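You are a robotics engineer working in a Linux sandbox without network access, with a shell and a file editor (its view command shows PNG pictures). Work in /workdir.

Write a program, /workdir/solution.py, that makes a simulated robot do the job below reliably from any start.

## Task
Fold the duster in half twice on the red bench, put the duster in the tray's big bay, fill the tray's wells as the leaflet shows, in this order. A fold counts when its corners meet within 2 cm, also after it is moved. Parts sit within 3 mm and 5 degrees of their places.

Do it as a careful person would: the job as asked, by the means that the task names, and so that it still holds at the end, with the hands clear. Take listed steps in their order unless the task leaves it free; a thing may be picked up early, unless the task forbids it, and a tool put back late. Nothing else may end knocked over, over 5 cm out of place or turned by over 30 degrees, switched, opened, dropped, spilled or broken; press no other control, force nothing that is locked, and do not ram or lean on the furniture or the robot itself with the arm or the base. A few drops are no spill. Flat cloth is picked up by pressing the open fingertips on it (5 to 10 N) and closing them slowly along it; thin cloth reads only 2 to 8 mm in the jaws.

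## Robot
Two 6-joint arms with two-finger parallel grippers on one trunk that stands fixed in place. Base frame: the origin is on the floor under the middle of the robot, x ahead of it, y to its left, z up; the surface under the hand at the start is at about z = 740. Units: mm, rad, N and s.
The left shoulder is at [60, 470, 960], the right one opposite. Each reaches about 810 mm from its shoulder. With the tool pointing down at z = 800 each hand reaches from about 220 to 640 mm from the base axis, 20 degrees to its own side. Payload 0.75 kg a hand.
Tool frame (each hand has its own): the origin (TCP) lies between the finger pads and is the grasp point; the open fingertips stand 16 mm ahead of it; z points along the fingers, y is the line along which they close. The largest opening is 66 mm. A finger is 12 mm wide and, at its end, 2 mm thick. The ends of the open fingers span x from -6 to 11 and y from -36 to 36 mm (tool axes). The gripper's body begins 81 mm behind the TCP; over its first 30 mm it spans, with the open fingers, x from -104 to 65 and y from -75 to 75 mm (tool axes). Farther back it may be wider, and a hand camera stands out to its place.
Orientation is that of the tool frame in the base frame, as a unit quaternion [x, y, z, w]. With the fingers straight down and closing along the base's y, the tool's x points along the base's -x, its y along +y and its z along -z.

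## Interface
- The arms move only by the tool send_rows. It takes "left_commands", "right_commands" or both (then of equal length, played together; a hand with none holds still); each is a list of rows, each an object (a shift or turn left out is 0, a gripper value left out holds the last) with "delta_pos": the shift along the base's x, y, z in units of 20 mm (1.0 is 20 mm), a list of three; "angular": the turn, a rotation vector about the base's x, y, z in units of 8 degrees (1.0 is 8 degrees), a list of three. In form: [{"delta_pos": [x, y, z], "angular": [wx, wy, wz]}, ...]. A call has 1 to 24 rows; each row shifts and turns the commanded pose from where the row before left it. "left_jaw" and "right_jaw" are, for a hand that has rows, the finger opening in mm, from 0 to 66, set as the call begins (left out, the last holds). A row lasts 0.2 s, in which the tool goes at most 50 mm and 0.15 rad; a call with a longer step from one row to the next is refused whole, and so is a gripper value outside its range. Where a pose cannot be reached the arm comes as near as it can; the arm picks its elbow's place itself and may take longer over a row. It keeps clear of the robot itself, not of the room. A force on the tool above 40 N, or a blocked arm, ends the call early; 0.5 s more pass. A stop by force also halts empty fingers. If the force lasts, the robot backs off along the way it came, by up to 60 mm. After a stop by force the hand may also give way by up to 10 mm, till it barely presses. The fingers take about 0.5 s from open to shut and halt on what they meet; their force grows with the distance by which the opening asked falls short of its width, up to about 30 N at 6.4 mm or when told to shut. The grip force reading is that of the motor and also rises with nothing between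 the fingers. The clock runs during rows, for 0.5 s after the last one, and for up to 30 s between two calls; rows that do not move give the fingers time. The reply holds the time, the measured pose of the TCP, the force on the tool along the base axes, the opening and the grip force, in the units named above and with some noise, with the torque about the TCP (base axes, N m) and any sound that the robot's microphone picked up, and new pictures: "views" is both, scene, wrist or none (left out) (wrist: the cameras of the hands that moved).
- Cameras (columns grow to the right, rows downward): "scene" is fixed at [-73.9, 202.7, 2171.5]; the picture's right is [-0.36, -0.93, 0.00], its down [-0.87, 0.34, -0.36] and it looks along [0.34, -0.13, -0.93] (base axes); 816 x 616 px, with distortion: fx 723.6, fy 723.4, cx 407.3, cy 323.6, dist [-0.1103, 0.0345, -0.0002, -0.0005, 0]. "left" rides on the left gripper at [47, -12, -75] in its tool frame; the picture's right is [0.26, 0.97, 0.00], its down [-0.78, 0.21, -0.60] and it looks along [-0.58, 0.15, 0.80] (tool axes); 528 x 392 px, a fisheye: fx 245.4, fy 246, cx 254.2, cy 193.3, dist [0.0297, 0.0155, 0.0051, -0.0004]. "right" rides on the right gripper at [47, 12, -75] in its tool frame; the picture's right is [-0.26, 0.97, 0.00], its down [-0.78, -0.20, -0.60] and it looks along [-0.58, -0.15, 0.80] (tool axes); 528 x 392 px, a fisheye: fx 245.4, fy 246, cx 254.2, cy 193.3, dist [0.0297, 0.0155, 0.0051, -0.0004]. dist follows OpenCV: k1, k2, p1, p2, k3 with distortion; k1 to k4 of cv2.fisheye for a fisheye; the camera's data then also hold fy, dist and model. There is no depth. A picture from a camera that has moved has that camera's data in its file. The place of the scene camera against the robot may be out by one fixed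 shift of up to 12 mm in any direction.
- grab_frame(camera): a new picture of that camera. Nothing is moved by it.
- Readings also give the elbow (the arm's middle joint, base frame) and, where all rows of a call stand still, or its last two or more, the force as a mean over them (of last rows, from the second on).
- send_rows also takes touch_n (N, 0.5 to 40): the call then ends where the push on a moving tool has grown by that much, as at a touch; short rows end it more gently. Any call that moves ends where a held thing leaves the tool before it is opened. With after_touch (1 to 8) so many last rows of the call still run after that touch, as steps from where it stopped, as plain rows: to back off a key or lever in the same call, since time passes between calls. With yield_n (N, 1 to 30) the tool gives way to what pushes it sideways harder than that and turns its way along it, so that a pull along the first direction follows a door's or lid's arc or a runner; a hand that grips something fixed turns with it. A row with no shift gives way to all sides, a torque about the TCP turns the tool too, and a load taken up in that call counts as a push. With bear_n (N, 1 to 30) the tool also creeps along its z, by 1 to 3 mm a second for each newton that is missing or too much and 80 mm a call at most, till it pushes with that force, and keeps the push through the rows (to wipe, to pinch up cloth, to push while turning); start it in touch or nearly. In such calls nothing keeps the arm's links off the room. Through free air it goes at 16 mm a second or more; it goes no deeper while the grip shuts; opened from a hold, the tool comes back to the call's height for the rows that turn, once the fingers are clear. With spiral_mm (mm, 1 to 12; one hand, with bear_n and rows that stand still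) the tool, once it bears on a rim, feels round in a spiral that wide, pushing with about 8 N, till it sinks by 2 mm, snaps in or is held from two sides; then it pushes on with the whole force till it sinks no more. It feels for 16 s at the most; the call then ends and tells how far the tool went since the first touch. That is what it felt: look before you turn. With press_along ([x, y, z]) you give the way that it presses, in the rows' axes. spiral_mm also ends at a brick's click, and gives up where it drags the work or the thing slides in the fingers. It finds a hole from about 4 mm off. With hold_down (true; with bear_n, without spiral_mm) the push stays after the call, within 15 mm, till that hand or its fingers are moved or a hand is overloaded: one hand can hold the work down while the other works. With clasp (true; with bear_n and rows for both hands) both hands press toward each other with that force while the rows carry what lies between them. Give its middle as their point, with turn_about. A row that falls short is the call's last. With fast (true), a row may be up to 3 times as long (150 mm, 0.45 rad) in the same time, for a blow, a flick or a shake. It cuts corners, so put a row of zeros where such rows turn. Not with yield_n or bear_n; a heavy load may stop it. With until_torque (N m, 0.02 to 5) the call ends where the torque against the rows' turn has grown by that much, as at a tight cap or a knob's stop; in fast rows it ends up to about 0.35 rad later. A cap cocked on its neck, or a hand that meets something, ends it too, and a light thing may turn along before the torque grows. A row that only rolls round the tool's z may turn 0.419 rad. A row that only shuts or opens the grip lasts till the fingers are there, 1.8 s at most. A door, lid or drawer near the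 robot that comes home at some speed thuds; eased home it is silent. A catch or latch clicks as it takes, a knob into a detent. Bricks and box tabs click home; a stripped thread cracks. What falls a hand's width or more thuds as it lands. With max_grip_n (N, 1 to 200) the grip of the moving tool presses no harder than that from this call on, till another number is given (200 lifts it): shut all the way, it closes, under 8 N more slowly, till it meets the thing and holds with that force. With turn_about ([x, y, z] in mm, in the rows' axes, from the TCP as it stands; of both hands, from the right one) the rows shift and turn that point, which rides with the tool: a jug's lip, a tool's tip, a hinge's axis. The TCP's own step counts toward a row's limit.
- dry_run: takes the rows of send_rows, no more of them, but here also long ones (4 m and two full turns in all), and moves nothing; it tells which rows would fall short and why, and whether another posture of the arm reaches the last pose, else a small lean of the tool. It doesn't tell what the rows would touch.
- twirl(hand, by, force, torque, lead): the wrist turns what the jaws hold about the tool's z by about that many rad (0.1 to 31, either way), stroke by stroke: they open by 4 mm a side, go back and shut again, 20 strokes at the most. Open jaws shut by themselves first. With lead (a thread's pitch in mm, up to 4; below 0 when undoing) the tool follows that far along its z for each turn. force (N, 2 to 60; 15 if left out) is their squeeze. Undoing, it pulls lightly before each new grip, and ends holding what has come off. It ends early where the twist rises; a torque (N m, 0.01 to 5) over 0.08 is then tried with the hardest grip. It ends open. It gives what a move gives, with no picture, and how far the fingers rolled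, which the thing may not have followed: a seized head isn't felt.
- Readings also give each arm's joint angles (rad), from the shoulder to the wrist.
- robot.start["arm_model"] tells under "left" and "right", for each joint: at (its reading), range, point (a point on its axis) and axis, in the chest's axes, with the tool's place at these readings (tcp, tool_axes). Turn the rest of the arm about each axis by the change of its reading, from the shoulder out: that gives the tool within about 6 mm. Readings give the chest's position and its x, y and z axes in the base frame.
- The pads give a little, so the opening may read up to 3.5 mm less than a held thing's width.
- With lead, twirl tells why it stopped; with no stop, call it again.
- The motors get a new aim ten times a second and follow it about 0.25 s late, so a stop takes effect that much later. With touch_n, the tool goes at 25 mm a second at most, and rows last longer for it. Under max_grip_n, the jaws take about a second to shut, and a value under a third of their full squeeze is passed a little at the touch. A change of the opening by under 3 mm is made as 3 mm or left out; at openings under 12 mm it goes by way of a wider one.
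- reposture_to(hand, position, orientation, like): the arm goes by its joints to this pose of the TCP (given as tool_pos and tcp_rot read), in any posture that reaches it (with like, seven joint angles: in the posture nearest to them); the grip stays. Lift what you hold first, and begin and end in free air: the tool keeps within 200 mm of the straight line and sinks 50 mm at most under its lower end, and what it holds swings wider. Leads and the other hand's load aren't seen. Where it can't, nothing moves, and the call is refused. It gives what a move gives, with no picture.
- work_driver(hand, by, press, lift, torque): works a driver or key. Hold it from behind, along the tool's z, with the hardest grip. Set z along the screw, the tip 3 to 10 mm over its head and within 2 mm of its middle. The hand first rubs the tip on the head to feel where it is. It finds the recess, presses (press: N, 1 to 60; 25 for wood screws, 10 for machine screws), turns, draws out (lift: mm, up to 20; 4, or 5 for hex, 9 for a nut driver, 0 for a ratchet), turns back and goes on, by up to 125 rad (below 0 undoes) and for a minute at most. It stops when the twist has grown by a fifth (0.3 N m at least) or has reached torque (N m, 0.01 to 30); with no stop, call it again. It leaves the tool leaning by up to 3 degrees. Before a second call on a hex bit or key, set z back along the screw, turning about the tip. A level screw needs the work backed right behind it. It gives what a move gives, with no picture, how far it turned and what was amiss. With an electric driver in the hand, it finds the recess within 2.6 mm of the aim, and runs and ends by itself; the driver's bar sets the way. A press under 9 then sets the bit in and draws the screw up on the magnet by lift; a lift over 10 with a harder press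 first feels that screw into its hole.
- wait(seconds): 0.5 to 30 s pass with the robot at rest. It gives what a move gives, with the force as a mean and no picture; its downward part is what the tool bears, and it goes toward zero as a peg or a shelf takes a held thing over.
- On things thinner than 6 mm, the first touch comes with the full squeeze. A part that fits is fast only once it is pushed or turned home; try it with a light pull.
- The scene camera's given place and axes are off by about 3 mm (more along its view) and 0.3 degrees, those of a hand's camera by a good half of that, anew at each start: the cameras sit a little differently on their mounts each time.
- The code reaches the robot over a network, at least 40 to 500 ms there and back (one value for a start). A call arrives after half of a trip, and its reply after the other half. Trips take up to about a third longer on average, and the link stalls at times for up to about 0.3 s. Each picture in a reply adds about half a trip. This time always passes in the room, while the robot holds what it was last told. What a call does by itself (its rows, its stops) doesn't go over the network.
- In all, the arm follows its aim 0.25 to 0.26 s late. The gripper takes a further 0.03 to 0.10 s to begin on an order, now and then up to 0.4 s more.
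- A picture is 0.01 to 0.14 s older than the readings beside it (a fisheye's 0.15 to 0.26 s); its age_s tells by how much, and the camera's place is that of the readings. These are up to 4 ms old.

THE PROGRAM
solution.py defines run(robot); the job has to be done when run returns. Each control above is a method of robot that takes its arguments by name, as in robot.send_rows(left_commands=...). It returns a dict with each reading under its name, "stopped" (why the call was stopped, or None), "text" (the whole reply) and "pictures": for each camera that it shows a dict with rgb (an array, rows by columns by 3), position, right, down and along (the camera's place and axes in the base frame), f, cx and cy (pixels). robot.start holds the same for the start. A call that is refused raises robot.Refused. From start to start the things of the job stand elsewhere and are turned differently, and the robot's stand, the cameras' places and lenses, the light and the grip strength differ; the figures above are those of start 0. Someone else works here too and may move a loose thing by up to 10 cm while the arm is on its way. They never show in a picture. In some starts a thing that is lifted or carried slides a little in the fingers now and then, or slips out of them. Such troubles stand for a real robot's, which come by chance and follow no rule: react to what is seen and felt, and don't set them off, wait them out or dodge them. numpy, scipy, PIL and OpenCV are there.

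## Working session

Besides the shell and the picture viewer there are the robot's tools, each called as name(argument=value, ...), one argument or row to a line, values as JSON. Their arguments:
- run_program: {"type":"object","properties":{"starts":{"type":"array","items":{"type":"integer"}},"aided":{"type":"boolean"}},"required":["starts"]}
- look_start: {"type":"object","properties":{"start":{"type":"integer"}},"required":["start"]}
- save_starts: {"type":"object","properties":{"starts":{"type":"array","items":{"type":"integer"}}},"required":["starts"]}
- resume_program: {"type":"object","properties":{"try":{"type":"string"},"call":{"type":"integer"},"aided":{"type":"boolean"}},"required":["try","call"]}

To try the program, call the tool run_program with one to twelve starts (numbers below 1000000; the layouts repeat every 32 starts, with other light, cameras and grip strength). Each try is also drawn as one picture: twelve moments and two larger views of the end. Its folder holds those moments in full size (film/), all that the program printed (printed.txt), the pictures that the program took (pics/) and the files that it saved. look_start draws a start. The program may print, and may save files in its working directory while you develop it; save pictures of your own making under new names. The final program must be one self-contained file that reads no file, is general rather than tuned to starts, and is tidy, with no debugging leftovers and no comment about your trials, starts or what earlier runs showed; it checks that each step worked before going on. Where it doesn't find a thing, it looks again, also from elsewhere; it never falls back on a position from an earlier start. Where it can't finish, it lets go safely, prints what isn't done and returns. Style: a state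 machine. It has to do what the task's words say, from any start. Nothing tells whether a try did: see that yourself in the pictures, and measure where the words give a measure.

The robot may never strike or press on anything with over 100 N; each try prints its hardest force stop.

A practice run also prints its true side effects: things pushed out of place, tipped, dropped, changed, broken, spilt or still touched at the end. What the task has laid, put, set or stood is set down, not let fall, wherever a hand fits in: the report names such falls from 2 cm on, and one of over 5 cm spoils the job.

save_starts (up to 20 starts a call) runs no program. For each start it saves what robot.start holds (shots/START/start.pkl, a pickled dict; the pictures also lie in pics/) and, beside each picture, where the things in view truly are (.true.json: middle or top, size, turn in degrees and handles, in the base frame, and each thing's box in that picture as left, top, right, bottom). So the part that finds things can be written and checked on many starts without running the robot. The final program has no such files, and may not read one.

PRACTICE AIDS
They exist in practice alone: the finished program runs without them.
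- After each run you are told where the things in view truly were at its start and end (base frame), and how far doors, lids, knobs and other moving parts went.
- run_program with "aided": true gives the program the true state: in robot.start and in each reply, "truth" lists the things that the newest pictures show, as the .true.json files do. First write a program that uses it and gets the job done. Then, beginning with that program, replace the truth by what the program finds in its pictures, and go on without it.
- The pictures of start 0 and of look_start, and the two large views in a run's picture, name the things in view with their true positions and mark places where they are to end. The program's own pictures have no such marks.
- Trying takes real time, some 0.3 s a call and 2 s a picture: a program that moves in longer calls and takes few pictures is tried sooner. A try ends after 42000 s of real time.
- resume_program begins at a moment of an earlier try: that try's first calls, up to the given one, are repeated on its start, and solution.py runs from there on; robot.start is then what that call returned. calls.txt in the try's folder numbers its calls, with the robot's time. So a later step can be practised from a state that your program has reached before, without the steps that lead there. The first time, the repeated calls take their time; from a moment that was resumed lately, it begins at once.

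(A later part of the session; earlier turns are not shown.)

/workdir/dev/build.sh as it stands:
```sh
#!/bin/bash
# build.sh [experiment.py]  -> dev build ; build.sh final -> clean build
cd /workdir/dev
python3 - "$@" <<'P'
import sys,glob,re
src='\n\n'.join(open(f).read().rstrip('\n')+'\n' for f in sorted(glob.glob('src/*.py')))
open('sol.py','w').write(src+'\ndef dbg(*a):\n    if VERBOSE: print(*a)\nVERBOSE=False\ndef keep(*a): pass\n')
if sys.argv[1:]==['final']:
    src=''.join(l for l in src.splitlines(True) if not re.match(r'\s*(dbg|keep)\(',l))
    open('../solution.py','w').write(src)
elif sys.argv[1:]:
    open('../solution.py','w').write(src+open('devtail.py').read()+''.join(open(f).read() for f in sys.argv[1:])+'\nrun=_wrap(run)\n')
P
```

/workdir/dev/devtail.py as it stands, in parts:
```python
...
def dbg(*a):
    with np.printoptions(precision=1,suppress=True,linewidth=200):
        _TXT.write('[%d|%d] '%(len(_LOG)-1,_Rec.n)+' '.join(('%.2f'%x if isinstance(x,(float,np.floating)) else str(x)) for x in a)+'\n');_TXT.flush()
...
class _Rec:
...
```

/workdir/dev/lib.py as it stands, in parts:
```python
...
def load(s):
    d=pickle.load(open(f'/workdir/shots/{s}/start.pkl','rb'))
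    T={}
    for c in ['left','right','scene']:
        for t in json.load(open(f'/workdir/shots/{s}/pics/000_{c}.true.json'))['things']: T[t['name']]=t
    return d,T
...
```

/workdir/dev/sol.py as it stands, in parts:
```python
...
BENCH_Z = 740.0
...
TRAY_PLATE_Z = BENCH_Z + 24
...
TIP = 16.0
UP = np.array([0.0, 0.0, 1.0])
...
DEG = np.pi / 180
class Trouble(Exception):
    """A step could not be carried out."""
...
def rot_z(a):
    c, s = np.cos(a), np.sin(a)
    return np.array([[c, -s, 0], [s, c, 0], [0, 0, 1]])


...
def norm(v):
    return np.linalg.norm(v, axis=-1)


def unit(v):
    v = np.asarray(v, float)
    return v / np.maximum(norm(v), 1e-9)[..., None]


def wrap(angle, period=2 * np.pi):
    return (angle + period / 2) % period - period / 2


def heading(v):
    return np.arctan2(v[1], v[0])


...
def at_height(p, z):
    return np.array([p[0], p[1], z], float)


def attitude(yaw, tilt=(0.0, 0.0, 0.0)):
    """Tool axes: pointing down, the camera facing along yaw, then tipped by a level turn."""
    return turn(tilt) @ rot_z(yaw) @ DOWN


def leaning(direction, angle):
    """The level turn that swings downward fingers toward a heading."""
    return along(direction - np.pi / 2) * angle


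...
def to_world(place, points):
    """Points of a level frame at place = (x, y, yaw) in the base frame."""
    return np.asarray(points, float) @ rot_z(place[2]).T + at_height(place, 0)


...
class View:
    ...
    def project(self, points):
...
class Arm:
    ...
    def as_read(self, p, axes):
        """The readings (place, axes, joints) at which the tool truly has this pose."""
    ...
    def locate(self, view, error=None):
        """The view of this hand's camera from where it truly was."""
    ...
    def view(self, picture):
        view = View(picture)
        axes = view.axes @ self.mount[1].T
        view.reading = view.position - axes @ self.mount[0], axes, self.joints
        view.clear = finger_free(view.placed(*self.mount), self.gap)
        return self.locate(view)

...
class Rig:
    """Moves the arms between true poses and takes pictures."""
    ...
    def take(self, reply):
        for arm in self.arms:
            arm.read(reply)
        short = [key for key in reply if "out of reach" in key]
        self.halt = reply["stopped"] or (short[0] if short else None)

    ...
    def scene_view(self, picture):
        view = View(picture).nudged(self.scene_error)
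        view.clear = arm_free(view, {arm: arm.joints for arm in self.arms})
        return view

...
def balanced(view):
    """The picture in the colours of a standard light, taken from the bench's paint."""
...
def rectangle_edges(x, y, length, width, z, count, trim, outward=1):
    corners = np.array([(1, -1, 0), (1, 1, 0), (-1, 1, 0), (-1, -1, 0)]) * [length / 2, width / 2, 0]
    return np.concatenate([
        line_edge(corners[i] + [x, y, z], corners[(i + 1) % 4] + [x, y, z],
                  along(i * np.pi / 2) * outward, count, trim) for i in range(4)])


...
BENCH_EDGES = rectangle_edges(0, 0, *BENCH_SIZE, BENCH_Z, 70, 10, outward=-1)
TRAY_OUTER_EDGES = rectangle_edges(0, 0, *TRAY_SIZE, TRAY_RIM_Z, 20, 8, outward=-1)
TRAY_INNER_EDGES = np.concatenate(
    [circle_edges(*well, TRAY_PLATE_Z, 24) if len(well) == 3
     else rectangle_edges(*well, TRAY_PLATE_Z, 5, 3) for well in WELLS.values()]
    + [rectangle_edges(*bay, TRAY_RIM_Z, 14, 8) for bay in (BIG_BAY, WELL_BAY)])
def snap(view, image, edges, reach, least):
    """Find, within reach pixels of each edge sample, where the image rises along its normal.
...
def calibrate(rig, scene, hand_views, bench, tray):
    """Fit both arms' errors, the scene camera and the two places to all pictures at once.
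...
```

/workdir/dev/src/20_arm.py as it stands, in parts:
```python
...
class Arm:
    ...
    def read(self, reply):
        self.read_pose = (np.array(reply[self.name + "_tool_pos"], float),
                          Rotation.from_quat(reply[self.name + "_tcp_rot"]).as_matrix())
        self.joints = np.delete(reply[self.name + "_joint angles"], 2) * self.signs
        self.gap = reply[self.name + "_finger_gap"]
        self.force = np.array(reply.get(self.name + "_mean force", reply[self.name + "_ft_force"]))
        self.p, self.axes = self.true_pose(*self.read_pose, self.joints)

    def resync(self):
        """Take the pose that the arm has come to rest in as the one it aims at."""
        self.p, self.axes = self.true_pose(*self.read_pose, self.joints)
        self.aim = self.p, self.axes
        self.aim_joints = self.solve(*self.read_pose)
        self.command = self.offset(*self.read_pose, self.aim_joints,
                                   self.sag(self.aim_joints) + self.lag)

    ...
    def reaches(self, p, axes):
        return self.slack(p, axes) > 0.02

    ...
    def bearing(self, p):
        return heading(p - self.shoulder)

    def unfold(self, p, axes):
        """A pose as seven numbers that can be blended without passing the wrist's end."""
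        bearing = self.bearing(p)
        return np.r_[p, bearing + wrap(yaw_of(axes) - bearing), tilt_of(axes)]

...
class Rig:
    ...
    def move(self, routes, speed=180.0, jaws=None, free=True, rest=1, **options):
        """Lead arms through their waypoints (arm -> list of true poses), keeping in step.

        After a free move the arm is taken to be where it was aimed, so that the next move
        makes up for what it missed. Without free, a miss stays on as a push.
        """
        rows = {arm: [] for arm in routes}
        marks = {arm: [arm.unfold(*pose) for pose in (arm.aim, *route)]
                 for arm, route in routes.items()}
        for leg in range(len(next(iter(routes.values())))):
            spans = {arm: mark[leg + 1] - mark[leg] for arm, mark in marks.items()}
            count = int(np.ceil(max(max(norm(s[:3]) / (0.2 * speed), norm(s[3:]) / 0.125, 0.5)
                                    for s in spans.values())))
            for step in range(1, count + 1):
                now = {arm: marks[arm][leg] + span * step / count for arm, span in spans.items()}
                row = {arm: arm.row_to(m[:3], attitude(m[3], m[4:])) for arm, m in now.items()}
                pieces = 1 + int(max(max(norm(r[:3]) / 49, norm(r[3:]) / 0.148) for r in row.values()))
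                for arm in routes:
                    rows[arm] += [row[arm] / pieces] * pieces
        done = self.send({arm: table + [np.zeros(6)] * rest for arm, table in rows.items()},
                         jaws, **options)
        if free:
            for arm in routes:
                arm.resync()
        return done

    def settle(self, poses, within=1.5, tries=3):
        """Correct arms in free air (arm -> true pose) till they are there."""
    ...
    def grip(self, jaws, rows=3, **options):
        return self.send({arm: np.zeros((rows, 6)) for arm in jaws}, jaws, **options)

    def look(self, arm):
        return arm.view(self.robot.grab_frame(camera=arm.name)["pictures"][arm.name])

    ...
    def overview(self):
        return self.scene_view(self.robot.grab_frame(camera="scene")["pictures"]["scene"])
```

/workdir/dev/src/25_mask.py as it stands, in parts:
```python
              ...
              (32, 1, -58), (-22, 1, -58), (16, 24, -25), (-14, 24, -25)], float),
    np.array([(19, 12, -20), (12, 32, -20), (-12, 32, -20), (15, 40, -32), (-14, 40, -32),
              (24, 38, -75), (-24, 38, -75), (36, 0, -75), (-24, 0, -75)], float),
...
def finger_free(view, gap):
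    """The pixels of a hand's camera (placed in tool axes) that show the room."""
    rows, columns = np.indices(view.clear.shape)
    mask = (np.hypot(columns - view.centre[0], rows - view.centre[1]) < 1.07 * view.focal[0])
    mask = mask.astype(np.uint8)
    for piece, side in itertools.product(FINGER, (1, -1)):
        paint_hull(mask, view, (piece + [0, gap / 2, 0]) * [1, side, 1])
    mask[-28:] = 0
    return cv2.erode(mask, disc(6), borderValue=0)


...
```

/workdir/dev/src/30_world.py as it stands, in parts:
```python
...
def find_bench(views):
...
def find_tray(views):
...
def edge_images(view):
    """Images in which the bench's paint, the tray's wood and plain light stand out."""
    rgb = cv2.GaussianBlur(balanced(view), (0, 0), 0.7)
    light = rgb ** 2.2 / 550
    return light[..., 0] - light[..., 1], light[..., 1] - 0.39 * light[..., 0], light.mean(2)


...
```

View /workdir/tmp/a.png

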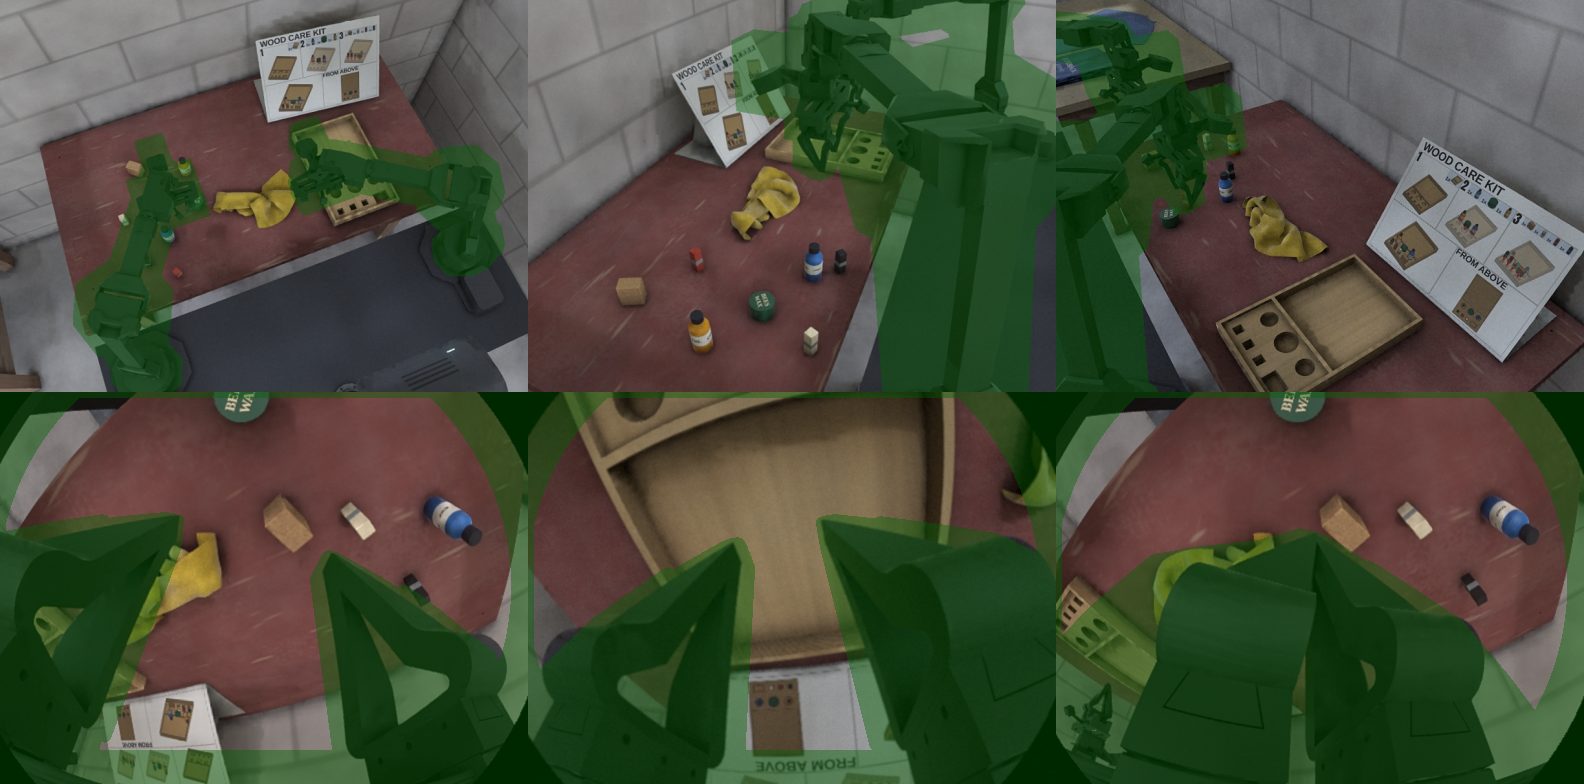

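```bash
cd /workdir/dev; sed -i 's/(15, 40, -32), (-14, 40, -32)/(15, 43, -28), (-16, 43, -28)/; s/(-12, 32, -20)/(-14, 34, -17)/; s/1.07 \* view.focal/1.12 * view.focal/' src/25_mask.py; ./build.sh; cat > t1.py <<'E'
from lib import *
import sol,time,sys
from sol import *
class Fake:
    def __init__(s,st): s.start=st
for size in [(690,1290),(700,1300),(710,1310)]:
 sol.BENCH_EDGES=rectangle_edges(0, 0, *size, BENCH_Z, 70, 10, outward=-1);print(size)
 for s in (2,15,31):
  d,T=load(s);L=pickle.load(open(f'../runs/006_start{s}/log.pkl','rb'))
  for sel in (L[1:11],L[11:21],L)[:3 if size[0]==700 else 1]:
    g=Rig(Fake(d));v=g.scene_view(d['pictures']['scene']);hv=[]
    b=np.r_[T['red bench']['top'][:2],0]+[8,-8,.02];tr=np.r_[T['wooden kit tray']['centre'][:2],0]+[10,10,-.03]
    for c,r in sel:
        g.take(r);hv+=[(a,a.view(r['pictures'][a.name])) for a in g.arms]
    t=time.time();b,tr,m=calibrate(g,v,hv,b,tr)
    print(s,b-[*T['red bench']['top'][:2],0],tr-[*T['wooden kit tray']['centre'][:2],0],g.scene_error,np.percentile(m,[50,90,100]),round(time.time()-t,1))
    for a in g.arms*(size[0]==700):
        print('    ',a.error[[0,1,2,3,4,5,6,7,8,12,13,14]],*[a.as_read(np.array(p),attitude(0))[0]-p for p in ([400,a.side*100,760.],[550,a.side*400,760.])])
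E
python3 t1.py
```

```text
(690, 1290)
2 [-5.91  0.28  0.  ] [-0.75  4.34  0.01] [  6.18  14.14 -14.02  -0.6    0.12  -0.12] [0.25 0.32 0.38] 2.1
15 [-1.64 -4.6  -0.01] [ 1.47  0.7  -0.  ] [  9.22   6.09 -13.59  -0.75   0.37  -0.19] [0.24 0.44 0.46] 2.1
31 [-3.23  0.01  0.01] [3.13 3.4  0.01] [  5.14  17.97 -10.46  -0.47   0.24   0.25] [0.28 0.42 0.48] 2.3
(700, 1300)
2 [-1.68  3.15  0.  ] [0.03 2.09 0.  ] [-0.79  3.73 -8.9  -0.13 -0.25 -0.08] [0.22 0.32 0.44] 2.0
     [-0.71  0.7  -0.35  2.9   1.14  2.34 -0.02 -1.91  2.68 -2.79 -0.31  1.42] [ 1.04 -2.85  1.79] [ 3.17 -0.66  0.04]
     [ 0.74 -0.62 -0.01 -1.62 -0.06 -4.08  0.33  1.35 -0.29  1.01 -0.67  2.32] [ 1.5  -4.38 -1.56] [-0.61 -3.67 -0.64]
2 [-1.06  3.69  0.  ] [0.29 2.21 0.  ] [-0.89  2.58 -9.2  -0.07 -0.28 -0.09] [0.2  0.28 0.49] 2.0
     [-0.66  0.41 -0.29  3.05  1.04  2.47 -0.08 -2.    2.18 -3.33  0.23  1.34] [ 0.62 -2.57  1.28] [ 3.   -1.21  0.32]
     [ 0.73 -0.25 -0.14 -1.6  -0.05 -4.08  0.39  1.59 -0.22  1.53 -0.74  2.03] [ 1.08 -4.33 -0.25] [-0.91 -3.88  0.2 ]
2 [-1.53  3.92  0.  ] [0.08 2.55 0.01] [-0.91  3.23 -9.06 -0.09 -0.26 -0.07] [0.22 0.36 0.57] 8.0
     [-0.67  0.32 -0.3   2.99  1.21  2.46 -0.03 -1.97  1.73 -3.08  0.75  2.  ] [ 0.64 -2.68  0.59] [ 2.93 -1.11 -0.71]
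     [ 0.76 -0.44 -0.12 -1.62 -0.01 -4.08  0.37  1.47 -0.16  1.24 -0.53  2.21] [ 1.46 -4.7  -1.12] [-0.73 -4.04 -0.09]
15 [ 2.64 -1.33 -0.  ] [ 1.89 -1.51 -0.  ] [ 3.78 -6.36 -6.04 -0.17  0.14 -0.11] [0.21 0.23 0.49] 2.0
     [-0.73  0.56 -0.11  1.01 -1.69  2.94 -0.97 -0.02  2.39 -0.27 -0.75  0.07] [-1.04  5.48  0.13] [-4.81  3.95 -2.05]
     [ 0.55 -0.02  0.27 -2.27 -0.65  1.17  0.57  0.97 -0.63 -0.4   0.67  3.1 ] [-3.13 -0.18  0.07] [-2.42  0.52 -1.1 ]
15 [ 2.47 -0.44 -0.  ] [ 1.79 -0.73 -0.  ] [ 3.55 -5.87 -6.03 -0.16  0.14 -0.09] [0.21 0.3  0.42] 2.0
     [-0.55  0.37  0.6   1.13 -2.35  3.1  -0.66 -0.51  4.35 -0.29  0.18 -1.26] [-1.19  3.71  0.04] [-3.14  2.49 -1.21]
     [ 0.53  0.28  0.25 -2.24 -0.76  1.11  0.3   1.37  0.03 -0.16  1.11  2.73] [-2.92 -0.43  0.7 ] [-2.05 -0.06 -0.45]
15 [ 2.75 -0.48 -0.  ] [ 1.94 -0.88 -0.  ] [ 3.82 -6.59 -6.02 -0.13  0.14 -0.09] [0.23 0.32 0.79] 9.0
     [-0.56  0.53  0.15  1.1  -1.9   3.15 -0.83 -0.21  2.68 -0.04  0.54 -0.33] [-2.06  4.27 -0.18] [-4.48  2.65 -1.81]
     [ 0.57  0.29  0.26 -2.25 -0.76  1.11  0.43  1.17  0.21 -0.28  0.77  3.03] [-2.9  -0.27  0.62] [-2.14 -0.05 -0.7 ]
31 [0.51 2.74 0.01] [3.58 1.19 0.01] [-1.06  8.21 -4.9  -0.02 -0.06  0.3 ] [0.23 0.33 0.37] 2.0
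     [ 0.44 -0.24  0.09 -0.41  1.22  2.35  2.64 -1.85  1.15 -1.99  0.5   2.02] [-1.75 -3.01 -2.32] [ 1.38 -1.56 -1.65]
     [ 1.87  0.25 -0.53 -4.78 -1.35 -1.82 -2.35  0.68 -0.49  0.38  2.27  1.39] [ 0.01 -7.89  0.59] [-4.35 -4.98 -0.15]
31 [1.01 3.01 0.01] [3.62 1.33 0.01] [-0.88  7.63 -4.99  0.02 -0.07  0.27] [0.24 0.39 0.51] 1.9
     [ 0.56  0.12  0.2  -0.4   0.8   2.46  2.56 -1.73  3.22 -2.53 -0.77  0.96] [-2.23 -4.22 -0.99] [ 1.72 -2.78 -0.45]
     [ 1.92  0.42 -0.62 -4.74 -1.32 -1.8  -2.3   0.63  0.15  0.92  1.85  1.55] [ 0.41 -7.8   1.57] [-4.24 -5.14  0.27]
31 [0.43 3.62 0.01] [3.44 1.86 0.01] [-1.25  8.07 -4.97  0.01 -0.06  0.32] [0.27 0.39 0.6 ] 8.3
     [ 0.58 -0.17  0.26 -0.42  1.01  2.44  2.78 -1.8   2.22 -2.06 -0.24  1.48] [-2.38 -4.36 -1.93] [ 1.65 -2.91 -1.43]
     [ 1.94  0.4  -0.56 -4.77 -1.41 -1.8  -2.45  0.62  0.01  0.58  2.27  1.25] [ 0.64 -8.2   1.13] [-4.04 -5.57  0.43]
(710, 1310)
2 [2.37 6.73 0.01] [0.31 0.01 0.01] [-2.82 -9.01 -2.42  0.46 -0.32 -0.05] [0.28 0.52 0.59] 2.2
15 [ 6.62  1.91 -0.  ] [ 2.04 -3.69 -0.  ] [  0.1  -17.56   1.79   0.35   0.    -0.06] [0.24 0.32 0.43] 2.1
31 [4.35 5.97 0.01] [ 3.48 -0.98  0.01] [ 0.72 -3.47  3.94  0.55  0.1   0.28] [0.29 0.41 0.43] 1.9
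```

```bash
cd /workdir/dev; sed -i 's/BENCH_SIZE = .*/BENCH_SIZE = (700.0, 1300.0)/' src/00_head.py; ./build.sh; cat > t2.py <<'E'
from lib import *
import sol,time,sys
from sol import *
class Fake:
    def __init__(s,st): s.start=st
for gam in (1,1.5,2.2):
 def ei(view):
    rgb = cv2.GaussianBlur(balanced(view), (0, 0), 0.7);light=(rgb/100)**gam*100/gam
    return light[..., 0] - light[..., 1], light[..., 1] - .65**gam * light[..., 0], light.mean(2)
 sol.edge_images=ei
 for s in (2,15,31):
    d,T=load(s);L=pickle.load(open(f'../runs/006_start{s}/log.pkl','rb'))
    g=Rig(Fake(d));v=g.scene_view(d['pictures']['scene']);hv=[]
    b=np.r_[T['red bench']['top'][:2],0];tr=np.r_[T['wooden kit tray']['centre'][:2],0]
    for c,r in L[1:30]:
        g.take(r);hv+=[(a,a.view(r['pictures'][a.name])) for a in g.arms]
    b,tr,m=calibrate(g,v,hv,b,tr)
    R={}
    for a,v in hv:
        if a is g.left: continue
        v=a.locate(v);im=ei(v)
        for name,E,pl,k in (('bench',BENCH_EDGES,b,0),('outer',TRAY_OUTER_EDGES,tr,1),('circ',TRAY_INNER_EDGES[:72],tr,2),('sq',TRAY_INNER_EDGES[72:152],tr,2),('bay',TRAY_INNER_EDGES[152:],tr,2)):
            W=E@rot_z(pl[2]).T;W[:,0,:2]+=pl[:2];f,px,n=snap(v,im[k],W,2,5);r=((px-v.project(W[f,0]))*n).sum(1);near=((v.position-W[f,0])*W[f,2]).sum(1)>0
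            R.setdefault(name+'N',[]).extend(r[near])
            if k==2: R.setdefault(name+'F',[]).extend(r[~near])
    print(gam,s,' '.join(f'{k} {np.median(r):.2f}/{np.median(abs(r-np.median(r))):.2f}' for k,r in R.items()),g.right.error[12:15],g.right.as_read(np.array([350,-300,760.]),attitude(0))[0])
E
python3 t2.py
```

```text
1 2 benchN 0.04/0.22 outerN -0.36/0.14 circN -0.44/0.12 circF -0.42/0.14 sqN -0.47/0.14 sqF -0.31/0.15 bayN -0.03/0.15 bayF -0.17/0.16 [ 1.43 -0.41  2.16] [ 349.52 -303.08  759.92]
1 15 benchN 0.03/0.19 outerN -0.32/0.14 circN -0.43/0.14 circF -0.43/0.15 sqN -0.40/0.14 sqF -0.35/0.15 bayN -0.04/0.15 bayF -0.18/0.17 [-0.09  0.95  2.84] [ 347.52 -299.52  760.18]
1 31 benchN 0.05/0.20 outerN -0.25/0.14 circN -0.34/0.14 circF -0.32/0.17 sqN -0.29/0.15 sqF -0.24/0.17 bayN 0.02/0.14 bayF -0.11/0.16 [0.76 2.29 1.25] [ 346.15 -305.35  760.78]
1.5 2 benchN 0.02/0.20 outerN -0.09/0.12 circN -0.19/0.12 circF -0.20/0.14 sqN -0.14/0.10 sqF -0.08/0.13 bayN 0.10/0.13 bayF -0.02/0.15 [ 1.32 -0.47  2.15] [ 349.74 -303.39  759.85]
1.5 15 benchN -0.01/0.19 outerN -0.07/0.14 circN -0.20/0.14 circF -0.18/0.15 sqN -0.08/0.13 sqF -0.10/0.13 bayN 0.08/0.13 bayF -0.03/0.17 [-0.19  0.88  2.86] [ 347.69 -299.84  760.06]
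1.5 31 benchN 0.00/0.18 outerN -0.06/0.12 circN -0.13/0.13 circF -0.13/0.16 sqN -0.02/0.13 sqF -0.03/0.15 bayN 0.11/0.14 bayF 0.02/0.17 [0.65 2.26 1.23] [ 346.53 -305.72  760.62]
2.2 2 benchN -0.05/0.33 outerN 0.15/0.15 circN 0.06/0.11 circF 0.06/0.15 sqN 0.16/0.10 sqF 0.17/0.13 bayN 0.23/0.12 bayF 0.18/0.18 [ 1.17 -0.55  2.15] [ 350.02 -303.93  759.76]
2.2 15 benchN -0.06/0.30 outerN 0.14/0.16 circN 0.05/0.12 circF 0.07/0.15 sqN 0.23/0.13 sqF 0.17/0.14 bayN 0.22/0.14 bayF 0.17/0.20 [-0.31  0.81  2.93] [ 347.97 -300.23  759.84]
2.2 31 benchN -0.04/0.31 outerN 0.13/0.13 circN 0.07/0.12 circF 0.08/0.17 sqN 0.24/0.15 sqF 0.19/0.16 bayN 0.22/0.16 bayF 0.19/0.19 [0.54 2.27 1.29] [ 346.98 -306.24  760.33]
```

```bash
cd /workdir/dev; python3 - <<'E'
s=open('src/30_world.py').read()
s=s.replace("light = rgb ** 2.2 / 550","light = rgb ** 1.7 / 43").replace("- 0.39 * light","- 0.48 * light")
open('src/30_world.py','w').write(s)
s=open('src/20_arm.py').read()
s=s.replace('''    def unfold(self''','''    def eased(self, p, yaw, tilt=(0.0, 0.0, 0.0), most=60 * DEG, tip=0.0):
        """The pose with the point tip mm ahead of the TCP at p, leaning outward as little as
        it must beyond the given tilt; None where it is out of reach."""
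        for lean in np.arange(0, most + 1e-6, 2.5 * DEG):
            axes = attitude(yaw, tilt + leaning(self.bearing(p), lean))
            if self.reaches(p - axes[:, 2] * tip, axes):
                return p - axes[:, 2] * tip, axes
        return None

    def gazing(self, p, target, below=22 * DEG):
        """A pose at p whose camera has the target this far off the fingers' direction."""
        sight = np.asarray(target, float) - p
        slope = np.arctan2(norm(sight[:2]) + 47, 75 - sight[2])
        return self.eased(np.array(p, float), heading(sight), leaning(heading(sight), slope - below))

    @property
    def rest(self):
        return np.array([270.0, self.side * 490.0, 1010.0]), attitude(0)

    def unfold(self''')
s=s.replace("def unfold(","def spell(").replace("arm.unfold(","arm.spell(")
open('src/20_arm.py','w').write(s)
E
cat > src/35_survey.py <<'E'
class Site:
    """Where the bench and the tray are."""

    def __init__(self, bench, tray):
        self.bench, self.tray = bench, tray

    def on_bench(self, x, y, z=BENCH_Z):
        return to_world(self.bench, (x, y, z))

    def on_tray(self, x, y, z=TRAY_PLATE_Z):
        return to_world(self.tray, (x, y, z))


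def take_views(rig, poses):
    poses = {arm: [pose] for arm, pose in poses.items() if pose is not None}
    if poses:
        rig.move(poses, speed=220, rest=2)
    return [(arm, rig.look(arm)) for arm in poses]


def calibration_tour(rig, site):
    """Pairs of poses, spread over where the hands will work, that face the landmarks."""
    wells, bay = site.on_tray(-110, 0), site.on_tray(30, 0)
    near_left, far_left = site.on_bench(-300, 600), site.on_bench(300, 600)
    middle = site.on_bench(-330, 0)
    left = [((-250, 130, 930), wells), ((-120, 200, 1010), wells), ((-240, 420, 920), near_left),
            ((-80, 480, 920), near_left), ((60, 440, 930), far_left), ((-40, 260, 900), middle),
            ((-290, 300, 900), middle), ((-300, 560, 900), far_left), ((0, 300, 900), far_left)]
    right = [((-150, -110, 880), wells), ((-40, -100, 880), wells), ((-170, 0, 840), wells),
             ((-130, 90, 850), wells), ((-160, 230, 890), wells), ((-30, 250, 900), wells),
             ((20, 60, 870), wells), ((-190, 60, 960), bay), ((-140, 340, 920), bay)]
    for (a, a_target), (b, b_target) in zip(left, right):
        yield {rig.left: rig.left.gazing(site.on_bench(*a), a_target),
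               rig.right: rig.right.gazing(site.on_tray(*b), b_target)}


def survey(rig):
    """Find the bench and the tray and calibrate the arms against them."""
    views = []
    for rounds in ([(370, 270, -45), (340, 440, 20)], [(440, 230, 0), (300, 350, -80)]):
        for x, y, yaw in rounds:
            views += take_views(rig, {arm: arm.eased(np.array([x, arm.side * y, 1040.0]),
                                                     arm.side * yaw * DEG) for arm in rig.arms})
        views += take_views(rig, {arm: arm.rest for arm in rig.arms})
        scene = rig.overview()
        seen = [scene, scene] + [view for _, view in views]
        site = Site(find_bench(seen), find_tray(seen))
        dbg("coarse", site.bench, site.tray)
        if site.bench is None or site.tray is None:
            continue
        for poses in calibration_tour(rig, site):
            views += take_views(rig, poses)
        site.bench, site.tray, misses = calibrate(rig, scene, views, site.bench, site.tray)
        dbg("fine", site.bench, site.tray, misses * 10, rig.scene_error, rig.left.error, rig.right.error)
        keep("calib", site.bench, site.tray, rig.scene_error, rig.left.error, rig.right.error)
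        if np.percentile(misses, 75) < 0.6:
            return site, [arm.locate(view) for arm, view in views]
    raise Trouble("the bench and the tray were not found")
E
cat >> devtail.py <<'E'
def keep(*a): _STATE.append((len(_LOG)-1,_Rec.n)+a)
def restore(rig,c):
    rig.scene_error=np.array(c[2])
    for a,e in zip(rig.arms,c[3:]): a.error=np.array(e);a.resync()
    return Site(np.array(c[0]),np.array(c[1]))
E
cat > exp3.py <<'E'
def run(robot):
    g=Rig(robot);L,R=g.arms
    site,_=survey(g)
    def tr(tag=''):
        d=robot.truth['duster'];dbg(tag,np.array(d['own_corners']).astype(int).tolist(),d['lies_open'],d['top_z']);return np.array(d['own_corners']),np.array(d['centre'])
    def see():
        c=at_height(tr()[1],740)
        take_views(g,{a:a.gazing(c+[-70,a.side*190,290],c) for a in g.arms});g.overview();return tr('see')
    C,c=see()
    g.move({L:[L.rest]})
    d=unit(at_height(c-C[2],0));p=at_height(C[2]+d*22,741)
    yaw=R.bearing(p)+wrap(heading(d)-R.bearing(p),np.pi)
    P=R.eased(p,yaw,tip=TIP);ax=P[1]
    g.move({R:[(P[0]+UP*60,ax)]},jaws={R:50});g.settle({R:(P[0]+UP*60,ax)});g.look(R)
    g.move({R:[(P[0]-UP*6,ax)]},speed=60,free=False);dbg(R.p-P[0],R.force)
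    g.grip({R:0},rows=6,max_grip_n=40);dbg('gap',R.gap);g.look(R)
    H=np.array([375,-130,1110.])
    g.move({R:[(P[0]+UP*60,ax),(H,attitude(-1))]},speed=120)
    g.move({L:[L.gazing([330,130,930],H-UP*200,below=15*DEG)]})
    for k in range(6):
        g.move({R:[(H,attitude(-1+k*.7))]},rest=5);g.look(L);tr('hang')
    g.move({L:[L.rest]})
    g.move({R:[R.eased(np.array([520,-10,1090.]),2.,most=1.5)]},speed=100)
    g.move({R:[R.eased(np.array([520,0,1040.]),2.,most=1.5),R.eased(np.array([330,-100,900.]),2.),R.eased(np.array([265,-140,800.]),2.)]},speed=80)
    g.overview();tr('laid')
    g.move({R:[R.eased(np.array([265,-140,765.]),2.)]});g.grip({R:66});g.move({R:[(R.p+UP*100,R.axes)]})
    see()
E
./build.sh exp3.py
```

```text
(no output)
```

run_program(
  starts=[1,12,24,26],
  aided=true,
)

```text
start 1: the program ran to its end; ended at 109 s after 78 calls; force stops 0; side effects: none; picture: runs/008_start1/film.png
truly, at the start (base frame, mm): duster middle [446.0, 19.0, 756.0], its own corners [[381.0, 109.0, 741.0], [427.0, 23.0, 740.0], [535.0, -111.0, 741.0], [404.0, 47.0, 755.0]], 25% lying open; red bench top [590.0, 0.0, 740.0], turned -90.0 degrees; tray's big bay top [531.0, -305.0, 748.0], turned -90.0 degrees; oil bottle middle [349.0, 535.0, 785.0], turned -66.0 degrees; beeswax tin middle [296.0, 302.0, 758.0], turned 84.0 degrees; soap bottle middle [503.0, 524.0, 785.0], turned -138.0 degrees; black filler stick middle [569.0, 447.0, 768.0], turned 129.0 degrees; red filler stick middle [766.0, 416.0, 768.0], turned 10.0 degrees; cream filler stick middle [461.0, 318.0, 768.0], turned -81.0 degrees; cork rubber middle [309.0, 435.0, 765.0], turned -19.0 degrees; wooden kit tray middle [468.0, -305.0, 756.0], turned -90.0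 degrees
truly, at the end (base frame, mm): duster middle [406.0, -42.0, 749.0], its own corners [[490.0, -92.0, 742.0], [417.0, 83.0, 741.0], [276.0, -167.0, 747.0], [483.0, -46.0, 742.0]], 33% lying open; red bench top [590.0, 0.0, 740.0], turned -90.0 degrees; tray's big bay top [531.0, -305.0, 748.0], turned -90.0 degrees; oil bottle middle [349.0, 535.0, 785.0], turned -66.0 degrees; beeswax tin middle [296.0, 302.0, 758.0], turned 84.0 degrees; soap bottle middle [503.0, 524.0, 785.0], turned -138.0 degrees; black filler stick middle [569.0, 447.0, 768.0], turned 129.0 degrees; red filler stick middle [766.0, 416.0, 768.0], turned 10.0 degrees; cream filler stick middle [461.0, 318.0, 768.0], turned -81.0 degrees; cork rubber middle [309.0, 435.0, 765.0], turned -19.0 degrees; wooden kit tray middle [468.0, -305.0, 756.0], turned -90.0 degrees

start 12: the program ran to its end; ended at 125 s after 77 calls; force stops 0; side effects: none; picture: runs/008_start12/film.png
truly, at the start (base frame, mm): duster middle [470.0, -4.0, 755.0], its own corners [[437.0, 109.0, 741.0], [472.0, 14.0, 740.0], [531.0, -150.0, 741.0], [388.0, 0.0, 740.0]], 27% lying open; red bench top [590.0, 0.0, 740.0], turned -90.0 degrees; tray's big bay top [531.0, -305.0, 748.0], turned -90.0 degrees; oil bottle middle [346.0, 223.0, 785.0], turned 162.0 degrees; beeswax tin middle [572.0, 203.0, 758.0], turned 105.0 degrees; soap bottle middle [645.0, 260.0, 785.0], turned 106.0 degrees; black filler stick middle [409.0, 304.0, 768.0], turned 166.0 degrees; red filler stick middle [400.0, 239.0, 768.0], turned 155.0 degrees; cream filler stick middle [473.0, 355.0, 768.0], turned -91.0 degrees; cork rubber middle [543.0, 469.0, 765.0], turned 151.0 degrees; wooden kit tray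 middle [468.0, -305.0, 756.0], turned -90.0 degrees
truly, at the end (base frame, mm): duster middle [406.0, -36.0, 751.0], its own corners [[489.0, -52.0, 741.0], [487.0, -56.0, 775.0], [300.0, -145.0, 742.0], [500.0, -65.0, 741.0]], 32% lying open; red bench top [590.0, 0.0, 740.0], turned -90.0 degrees; tray's big bay top [531.0, -305.0, 748.0], turned -90.0 degrees; oil bottle middle [346.0, 223.0, 785.0], turned 162.0 degrees; beeswax tin middle [572.0, 203.0, 758.0], turned 105.0 degrees; soap bottle middle [645.0, 260.0, 785.0], turned 106.0 degrees; black filler stick middle [409.0, 304.0, 768.0], turned 166.0 degrees; red filler stick middle [400.0, 239.0, 768.0], turned 155.0 degrees; cream filler stick middle [473.0, 355.0, 768.0], turned -91.0 degrees; cork rubber middle [543.0, 469.0, 765.0], turned 151.0 degrees; wooden kit tray middle [468.0, -305.0, 756.0], turned -90.0 degrees

start 24: the program ran to its end; ended at 129 s after 76 calls; force stops 0; side effects: none; picture: runs/008_start24/film.png
truly, at the start (base frame, mm): duster middle [451.0, 9.0, 758.0], its own corners [[377.0, 108.0, 741.0], [442.0, 40.0, 741.0], [514.0, -133.0, 741.0], [383.0, 34.0, 747.0]], 27% lying open; red bench top [590.0, 0.0, 740.0], turned -90.0 degrees; tray's big bay top [531.0, -305.0, 748.0], turned -90.0 degrees; oil bottle middle [587.0, 505.0, 785.0], turned 15.0 degrees; beeswax tin middle [322.0, 267.0, 758.0], turned 168.0 degrees; soap bottle middle [384.0, 448.0, 785.0], turned -89.0 degrees; black filler stick middle [712.0, 379.0, 768.0], turned 149.0 degrees; red filler stick middle [492.0, 252.0, 768.0], turned 163.0 degrees; cream filler stick middle [612.0, 178.0, 768.0], turned 69.0 degrees; cork rubber middle [630.0, 272.0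, 765.0], turned 65.0 degrees; wooden kit tray middle [468.0, -305.0, 756.0], turned -90.0 degrees
truly, at the end (base frame, mm): duster middle [420.0, -43.0, 749.0], its own corners [[488.0, -9.0, 741.0], [520.0, -27.0, 741.0], [254.0, -149.0, 742.0], [399.0, -16.0, 741.0]], 29% lying open; red bench top [590.0, 0.0, 740.0], turned -90.0 degrees; tray's big bay top [531.0, -305.0, 748.0], turned -90.0 degrees; oil bottle middle [587.0, 505.0, 785.0], turned 15.0 degrees; beeswax tin middle [322.0, 267.0, 758.0], turned 168.0 degrees; soap bottle middle [384.0, 448.0, 785.0], turned -89.0 degrees; black filler stick middle [712.0, 379.0, 768.0], turned 149.0 degrees; red filler stick middle [492.0, 252.0, 768.0], turned 163.0 degrees; cream filler stick middle [612.0, 178.0, 768.0], turned 69.0 degrees; cork rubber middle [630.0, 272.0, 765.0], turned 65.0 degrees; wooden kit tray middle [468.0, -305.0, 756.0], turned -90.0 degrees

start 26: the program ran to its end; ended at 130 s after 76 calls; force stops 0; side effects: none; picture: runs/008_start26/film.png
truly, at the start (base frame, mm): duster middle [457.0, 16.0, 755.0], its own corners [[454.0, 121.0, 741.0], [462.0, 9.0, 741.0], [518.0, -122.0, 744.0], [423.0, 57.0, 741.0]], 24% lying open; red bench top [590.0, 0.0, 740.0], turned -90.0 degrees; tray's big bay top [531.0, -305.0, 748.0], turned -90.0 degrees; oil bottle middle [310.0, 277.0, 785.0], turned -172.0 degrees; beeswax tin middle [637.0, 425.0, 758.0], turned -25.0 degrees; soap bottle middle [734.0, 329.0, 785.0], turned 58.0 degrees; red filler stick middle [385.0, 264.0, 768.0], turned -122.0 degrees; cream filler stick middle [552.0, 263.0, 768.0], turned -63.0 degrees; cork rubber middle [392.0, 422.0, 765.0], turned -34.0 degrees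; wooden kit tray middle [468.0, -305.0, 756.0], turned -90.0 degrees
truly, at the end (base frame, mm): duster middle [409.0, -45.0, 749.0], its own corners [[380.0, -51.0, 741.0], [399.0, 80.0, 742.0], [256.0, -169.0, 751.0], [513.0, -25.0, 761.0]], 35% lying open; red bench top [590.0, 0.0, 740.0], turned -90.0 degrees; tray's big bay top [531.0, -305.0, 748.0], turned -90.0 degrees; oil bottle middle [310.0, 277.0, 785.0], turned -172.0 degrees; beeswax tin middle [637.0, 425.0, 758.0], turned -25.0 degrees; soap bottle middle [734.0, 329.0, 785.0], turned 58.0 degrees; black filler stick middle [449.0, 508.0, 768.0], turned 47.0 degrees; red filler stick middle [385.0, 264.0, 768.0], turned -122.0 degrees; cream filler stick middle [552.0, 263.0, 768.0], turned -63.0 degrees; cork rubber middle [392.0, 422.0, 765.0], turned -34.0 degrees; wooden kit tray middle [468.0, -305.0, 756.0], turned -90.0 degrees
```

```bash
cd /workdir; cat runs/008_start*/log.txt | cut -c1-210
```

```text
[10|3] coarse [600.   0.  -0.] [ 474. -320.   -0.]
[36|14]    >> left hand out of reach, approached as far as the arm can: row 2 (row 2: the arm can't take that pose from this posture; short by 20.0 mm and 0.035 rad)
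[38|14] fine [584.8   8.4   0. ] [ 466.3 -298.5    0. ] [ 1.3  4.7  1.8  3.6  1.6  1.5  1.9  2.1  1.3  2.7  1.8  2.3  1.9  2.   2.2  2.8  2.3 12.   1.7  2.8  2.9  1.6  4.6  1.1] [ -5.3  -0.8 -10.5   0.2   0.2  
[38|14]  [[381, 109, 741], [427, 23, 740], [535, -111, 741], [404, 47, 755]] 0.25 788.00
[39|15]    >> left hand out of reach, approached as far as the arm can: row 2 (row 2: joint 4, 6 at its end (1 is at the shoulder); short by 23.0 mm and 0.105 rad)
[42|15] see [[381, 109, 741], [427, 23, 740], [535, -111, 741], [404, 47, 755]] 0.25 788.00
[43|16]    >> left hand out of reach, approached as far as the arm can: row 3 (row 3: joint 4, 6 at its end (1 is at the shoulder); short by 17.0 mm and 0.122 rad)
[49|21] [1.5 1.4 2.2] [-9.4 -7.2  1.4]
[50|22] gap 1.90
[54|25]    >> left hand out of reach, approached as far as the arm can: row 2 (row 2: joint 4, 6 at its end (1 is at the shoulder); short by 21.0 mm and 0.105 rad)
[56|26] hang [[484, -173, 741], [368, -202, 840], [361, -117, 1091], [392, -92, 853]] 0.12 1116.00
[58|27] hang [[479, -176, 741], [434, -186, 841], [355, -134, 1091], [372, -75, 854]] 0.13 1115.00
[60|28] hang [[451, -168, 741], [454, -114, 845], [357, -147, 1094], [347, -73, 854]] 0.10 1117.00
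[62|29] hang [[448, -158, 741], [430, -62, 842], [371, -157, 1089], [316, -99, 848]] 0.09 1111.00
[64|30] hang [[445, -149, 741], [374, -46, 842], [385, -158, 1089], [358, -181, 848]] 0.11 1111.00
[66|31] hang [[434, -138, 741], [344, -51, 846], [399, -148, 1094], [387, -183, 851]] 0.10 1116.00
[67|32]    >> left hand out of reach, approached as far as the arm can: row 2 (row 2: joint 4, 6 at its end (1 is at the shoulder); short by 8.0 mm and 0.052 rad)
[71|35] laid [[490, -92, 742], [417, 83, 741], [281, -164, 779], [483, -46, 742]] 0.32 801.00
[74|38]  [[490, -92, 742], [417, 83, 741], [276, -167, 747], [483, -46, 742]] 0.33 771.00
[75|39]    >> left hand out of reach, approached as far as the arm can: row 7 (row 7: joint 6 at its end (1 is at the shoulder); short by 7.0 mm and 0.052 rad)
[78|39] see [[490, -92, 742], [417, 83, 741], [276, -167, 747], [483, -46, 742]] 0.33 771.00
[10|3] coarse [600.   0.  -0.] [ 478. -312.   -0.]
[36|14]    >> left hand out of reach, approached as far as the arm can: row 2 (row 2: the arm can't take that pose from this posture; short by 20.0 mm and 0.035 rad)
[38|14] fine [588.6   0.7  -0. ] [ 466.4 -305.1   -0. ] [1.3 2.4 1.8 1.6 1.4 1.2 1.2 1.7 1.6 1.9 1.4 1.3 1.7 1.4 1.5 1.6 1.8 2.1 1.3 2.5 1.7 1.5 1.8 1.3] [-8.5 -0.3 -3.2  0.   0.1  0. ] [ 0.1  0.2 -0.1 -0.5  0.
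[38|14]  [[437, 109, 741], [472, 14, 740], [531, -150, 741], [388, 0, 740]] 0.27 793.00
[39|15]    >> left hand out of reach, approached as far as the arm can: row 1 (row 1: the arm can't take that pose from this posture; short by 18.0 mm and 0.052 rad)
[42|15] see [[437, 109, 741], [472, 14, 740], [531, -150, 741], [388, 0, 740]] 0.27 793.00
[48|20] [2.6 2.6 5.8] [2.4 1.3 1.7]
[49|21] gap 1.90
[55|25] hang [[449, -60, 743], [314, -188, 835], [367, -109, 1073], [422, -98, 819]] 0.13 1098.00
[57|26] hang [[449, -60, 743], [332, -200, 837], [356, -121, 1075], [395, -72, 822]] 0.14 1099.00
[59|27] hang [[449, -60, 743], [376, -198, 836], [356, -134, 1077], [353, -68, 825]] 0.12 1102.00
[61|28] hang [[450, -60, 743], [390, -162, 829], [363, -146, 1078], [319, -110, 825]] 0.11 1102.00
[63|29] hang [[451, -60, 742], [380, -138, 828], [376, -150, 1079], [306, -165, 831]] 0.10 1103.00
[65|30] hang [[456, -63, 743], [374, -132, 826], [389, -144, 1079], [353, -208, 831]] 0.10 1103.00
[70|34] laid [[489, -53, 741], [489, -52, 780], [277, -156, 763], [505, -63, 741]] 0.32 788.00
[73|37]  [[489, -52, 741], [487, -56, 775], [300, -145, 742], [500, -65, 741]] 0.32 781.00
[77|38] see [[489, -52, 741], [487, -56, 775], [300, -145, 742], [500, -65, 741]] 0.32 781.00
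[10|3] coarse [590. -20.   0.] [ 466.  -328.     0.1]
[38|14] fine [582.2  10.    0. ] [ 462.5 -295.9    0. ] [ 2.5  4.2  2.3  2.5  1.8  1.5  1.4  2.   1.8  2.1  1.7  1.9  2.4  2.5  1.2  2.7  1.5 15.2  1.6  2.5  2.2  1.9  6.6  4.1] [  7.8  -6.6 -11.3   0.2  -0.   
[38|14]  [[377, 108, 741], [442, 40, 741], [514, -133, 741], [383, 34, 747]] 0.27 787.00
[39|15]    >> left hand out of reach, approached as far as the arm can: row 16 (row 16: joint 4, 6 at its end (1 is at the shoulder); short by 12.0 mm and 0.105 rad)
[42|15] see [[377, 108, 741], [442, 40, 741], [514, -133, 741], [383, 34, 747]] 0.27 787.00
[43|16]    >> left hand out of reach, approached as far as the arm can: row 2 (row 2: joint 4 at its end (1 is at the shoulder); short by 13.0 mm and 0.052 rad)
[47|19] [2.7 1.6 0.9] [1.4 0.9 7. ]
[48|20] gap 3.00
[52|23]    >> left hand out of reach, approached as far as the arm can: row 2 (row 2: joint 4 at its end (1 is at the shoulder); short by 13.0 mm and 0.105 rad)
[54|24] hang [[460, -111, 741], [333, -167, 831], [381, -139, 1104], [426, -132, 871]] 0.11 1112.00
[56|25] hang [[460, -110, 741], [361, -160, 821], [385, -138, 1098], [430, -111, 866]] 0.10 1106.00
[58|26] hang [[460, -110, 741], [379, -150, 819], [380, -139, 1098], [387, -81, 868]] 0.10 1105.00
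[60|27] hang [[474, -103, 741], [381, -126, 815], [382, -138, 1096], [337, -87, 866]] 0.10 1102.00
[62|28] hang [[439, -51, 741], [372, -128, 819], [383, -142, 1101], [310, -126, 871]] 0.11 1108.00
[64|29] hang [[429, -48, 741], [360, -129, 812], [385, -139, 1096], [313, -181, 866]] 0.11 1103.00
[65|30]    >> left hand out of reach, approached as far as the arm can: row 2 (row 2: joint 4 at its end (1 is at the shoulder); short by 34.0 mm and 0.087 rad)
[69|33] laid [[488, -9, 741], [520, -27, 741], [276, -151, 785], [399, -17, 741]] 0.28 792.00
[72|36]  [[488, -9, 741], [520, -27, 741], [254, -149, 742], [399, -16, 741]] 0.29 774.00
[73|37]    >> left hand out of reach, approached as far as the arm can: row 2 (row 2: joint 4, 6 at its end (1 is at the shoulder); short by 10.0 mm and 0.07 rad)
[76|37] see [[488, -9, 741], [520, -27, 741], [254, -149, 742], [399, -16, 741]] 0.29 774.00
[10|3] coarse [580.   0.   0.] [ 474. -300.   -0.]
[38|14] fine [593.3  -2.3  -0. ] [ 470.2 -307.3   -0. ] [1.3 3.7 1.8 1.8 1.4 1.6 1.8 2.  1.6 1.9 1.8 1.3 2.4 1.4 1.8 2.7 1.6 4.4 2.1 2.7 1.9 1.4 3.2 2.7] [-3.4 -5.4 -4.2 -0.2 -0.2 -0.3] [ 0.2  0.1 -0.8 -1.4 -0.
[38|14]  [[454, 121, 741], [462, 9, 741], [518, -122, 744], [423, 57, 741]] 0.24 785.00
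[39|15]    >> left hand out of reach, approached as far as the arm can: row 14 (row 14: joint 6 at its end (1 is at the shoulder); short by 5.0 mm and 0.07 rad)
[42|15] see [[454, 121, 741], [462, 9, 741], [518, -122, 744], [423, 57, 741]] 0.24 785.00
[43|16]    >> left hand out of reach, approached as far as the arm can: row 7 (row 7: joint 4, 6 at its end (1 is at the shoulder); short by 35.0 mm and 0.07 rad)
[47|19] [2.1 1.1 1. ] [-2.  -0.4 10.2]
[48|20] gap 1.70
[52|23]    >> left hand out of reach, approached as far as the arm can: row 1 (row 1: joint 4, 6 at its end (1 is at the shoulder); short by 16.0 mm and 0.105 rad)
[54|24] hang [[449, -29, 741], [318, -195, 853], [359, -108, 1099], [375, -91, 814]] 0.14 1108.00
[56|25] hang [[448, -29, 742], [334, -202, 852], [350, -120, 1095], [354, -93, 811]] 0.14 1104.00
[58|26] hang [[449, -29, 742], [341, -197, 853], [349, -137, 1097], [334, -106, 813]] 0.14 1107.00
[60|27] hang [[449, -30, 742], [344, -165, 842], [363, -149, 1091], [320, -122, 809]] 0.12 1101.00
[62|28] hang [[349, -29, 742], [367, -171, 851], [377, -151, 1099], [344, -154, 814]] 0.11 1110.00
[64|29] hang [[349, -29, 742], [399, -168, 841], [393, -142, 1088], [368, -163, 803]] 0.10 1099.00
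[65|30]    >> left hand out of reach, approached as far as the arm can: row 1 (row 1: joint 4, 6 at its end (1 is at the shoulder); short by 23.0 mm and 0.035 rad)
[69|33] laid [[380, -51, 741], [399, 80, 742], [274, -160, 774], [512, -24, 761]] 0.33 791.00
[72|36]  [[380, -51, 741], [399, 80, 742], [256, -169, 751], [513, -25, 761]] 0.35 780.00
[73|37]    >> left hand out of reach, approached as far as the arm can: row 2 (row 2: joint 4, 6 at its end (1 is at the shoulder); short by 29.0 mm and 0.122 rad)
[76|37] see [[380, -51, 741], [399, 80, 742], [256, -169, 751], [513, -25, 761]] 0.35 780.00
```

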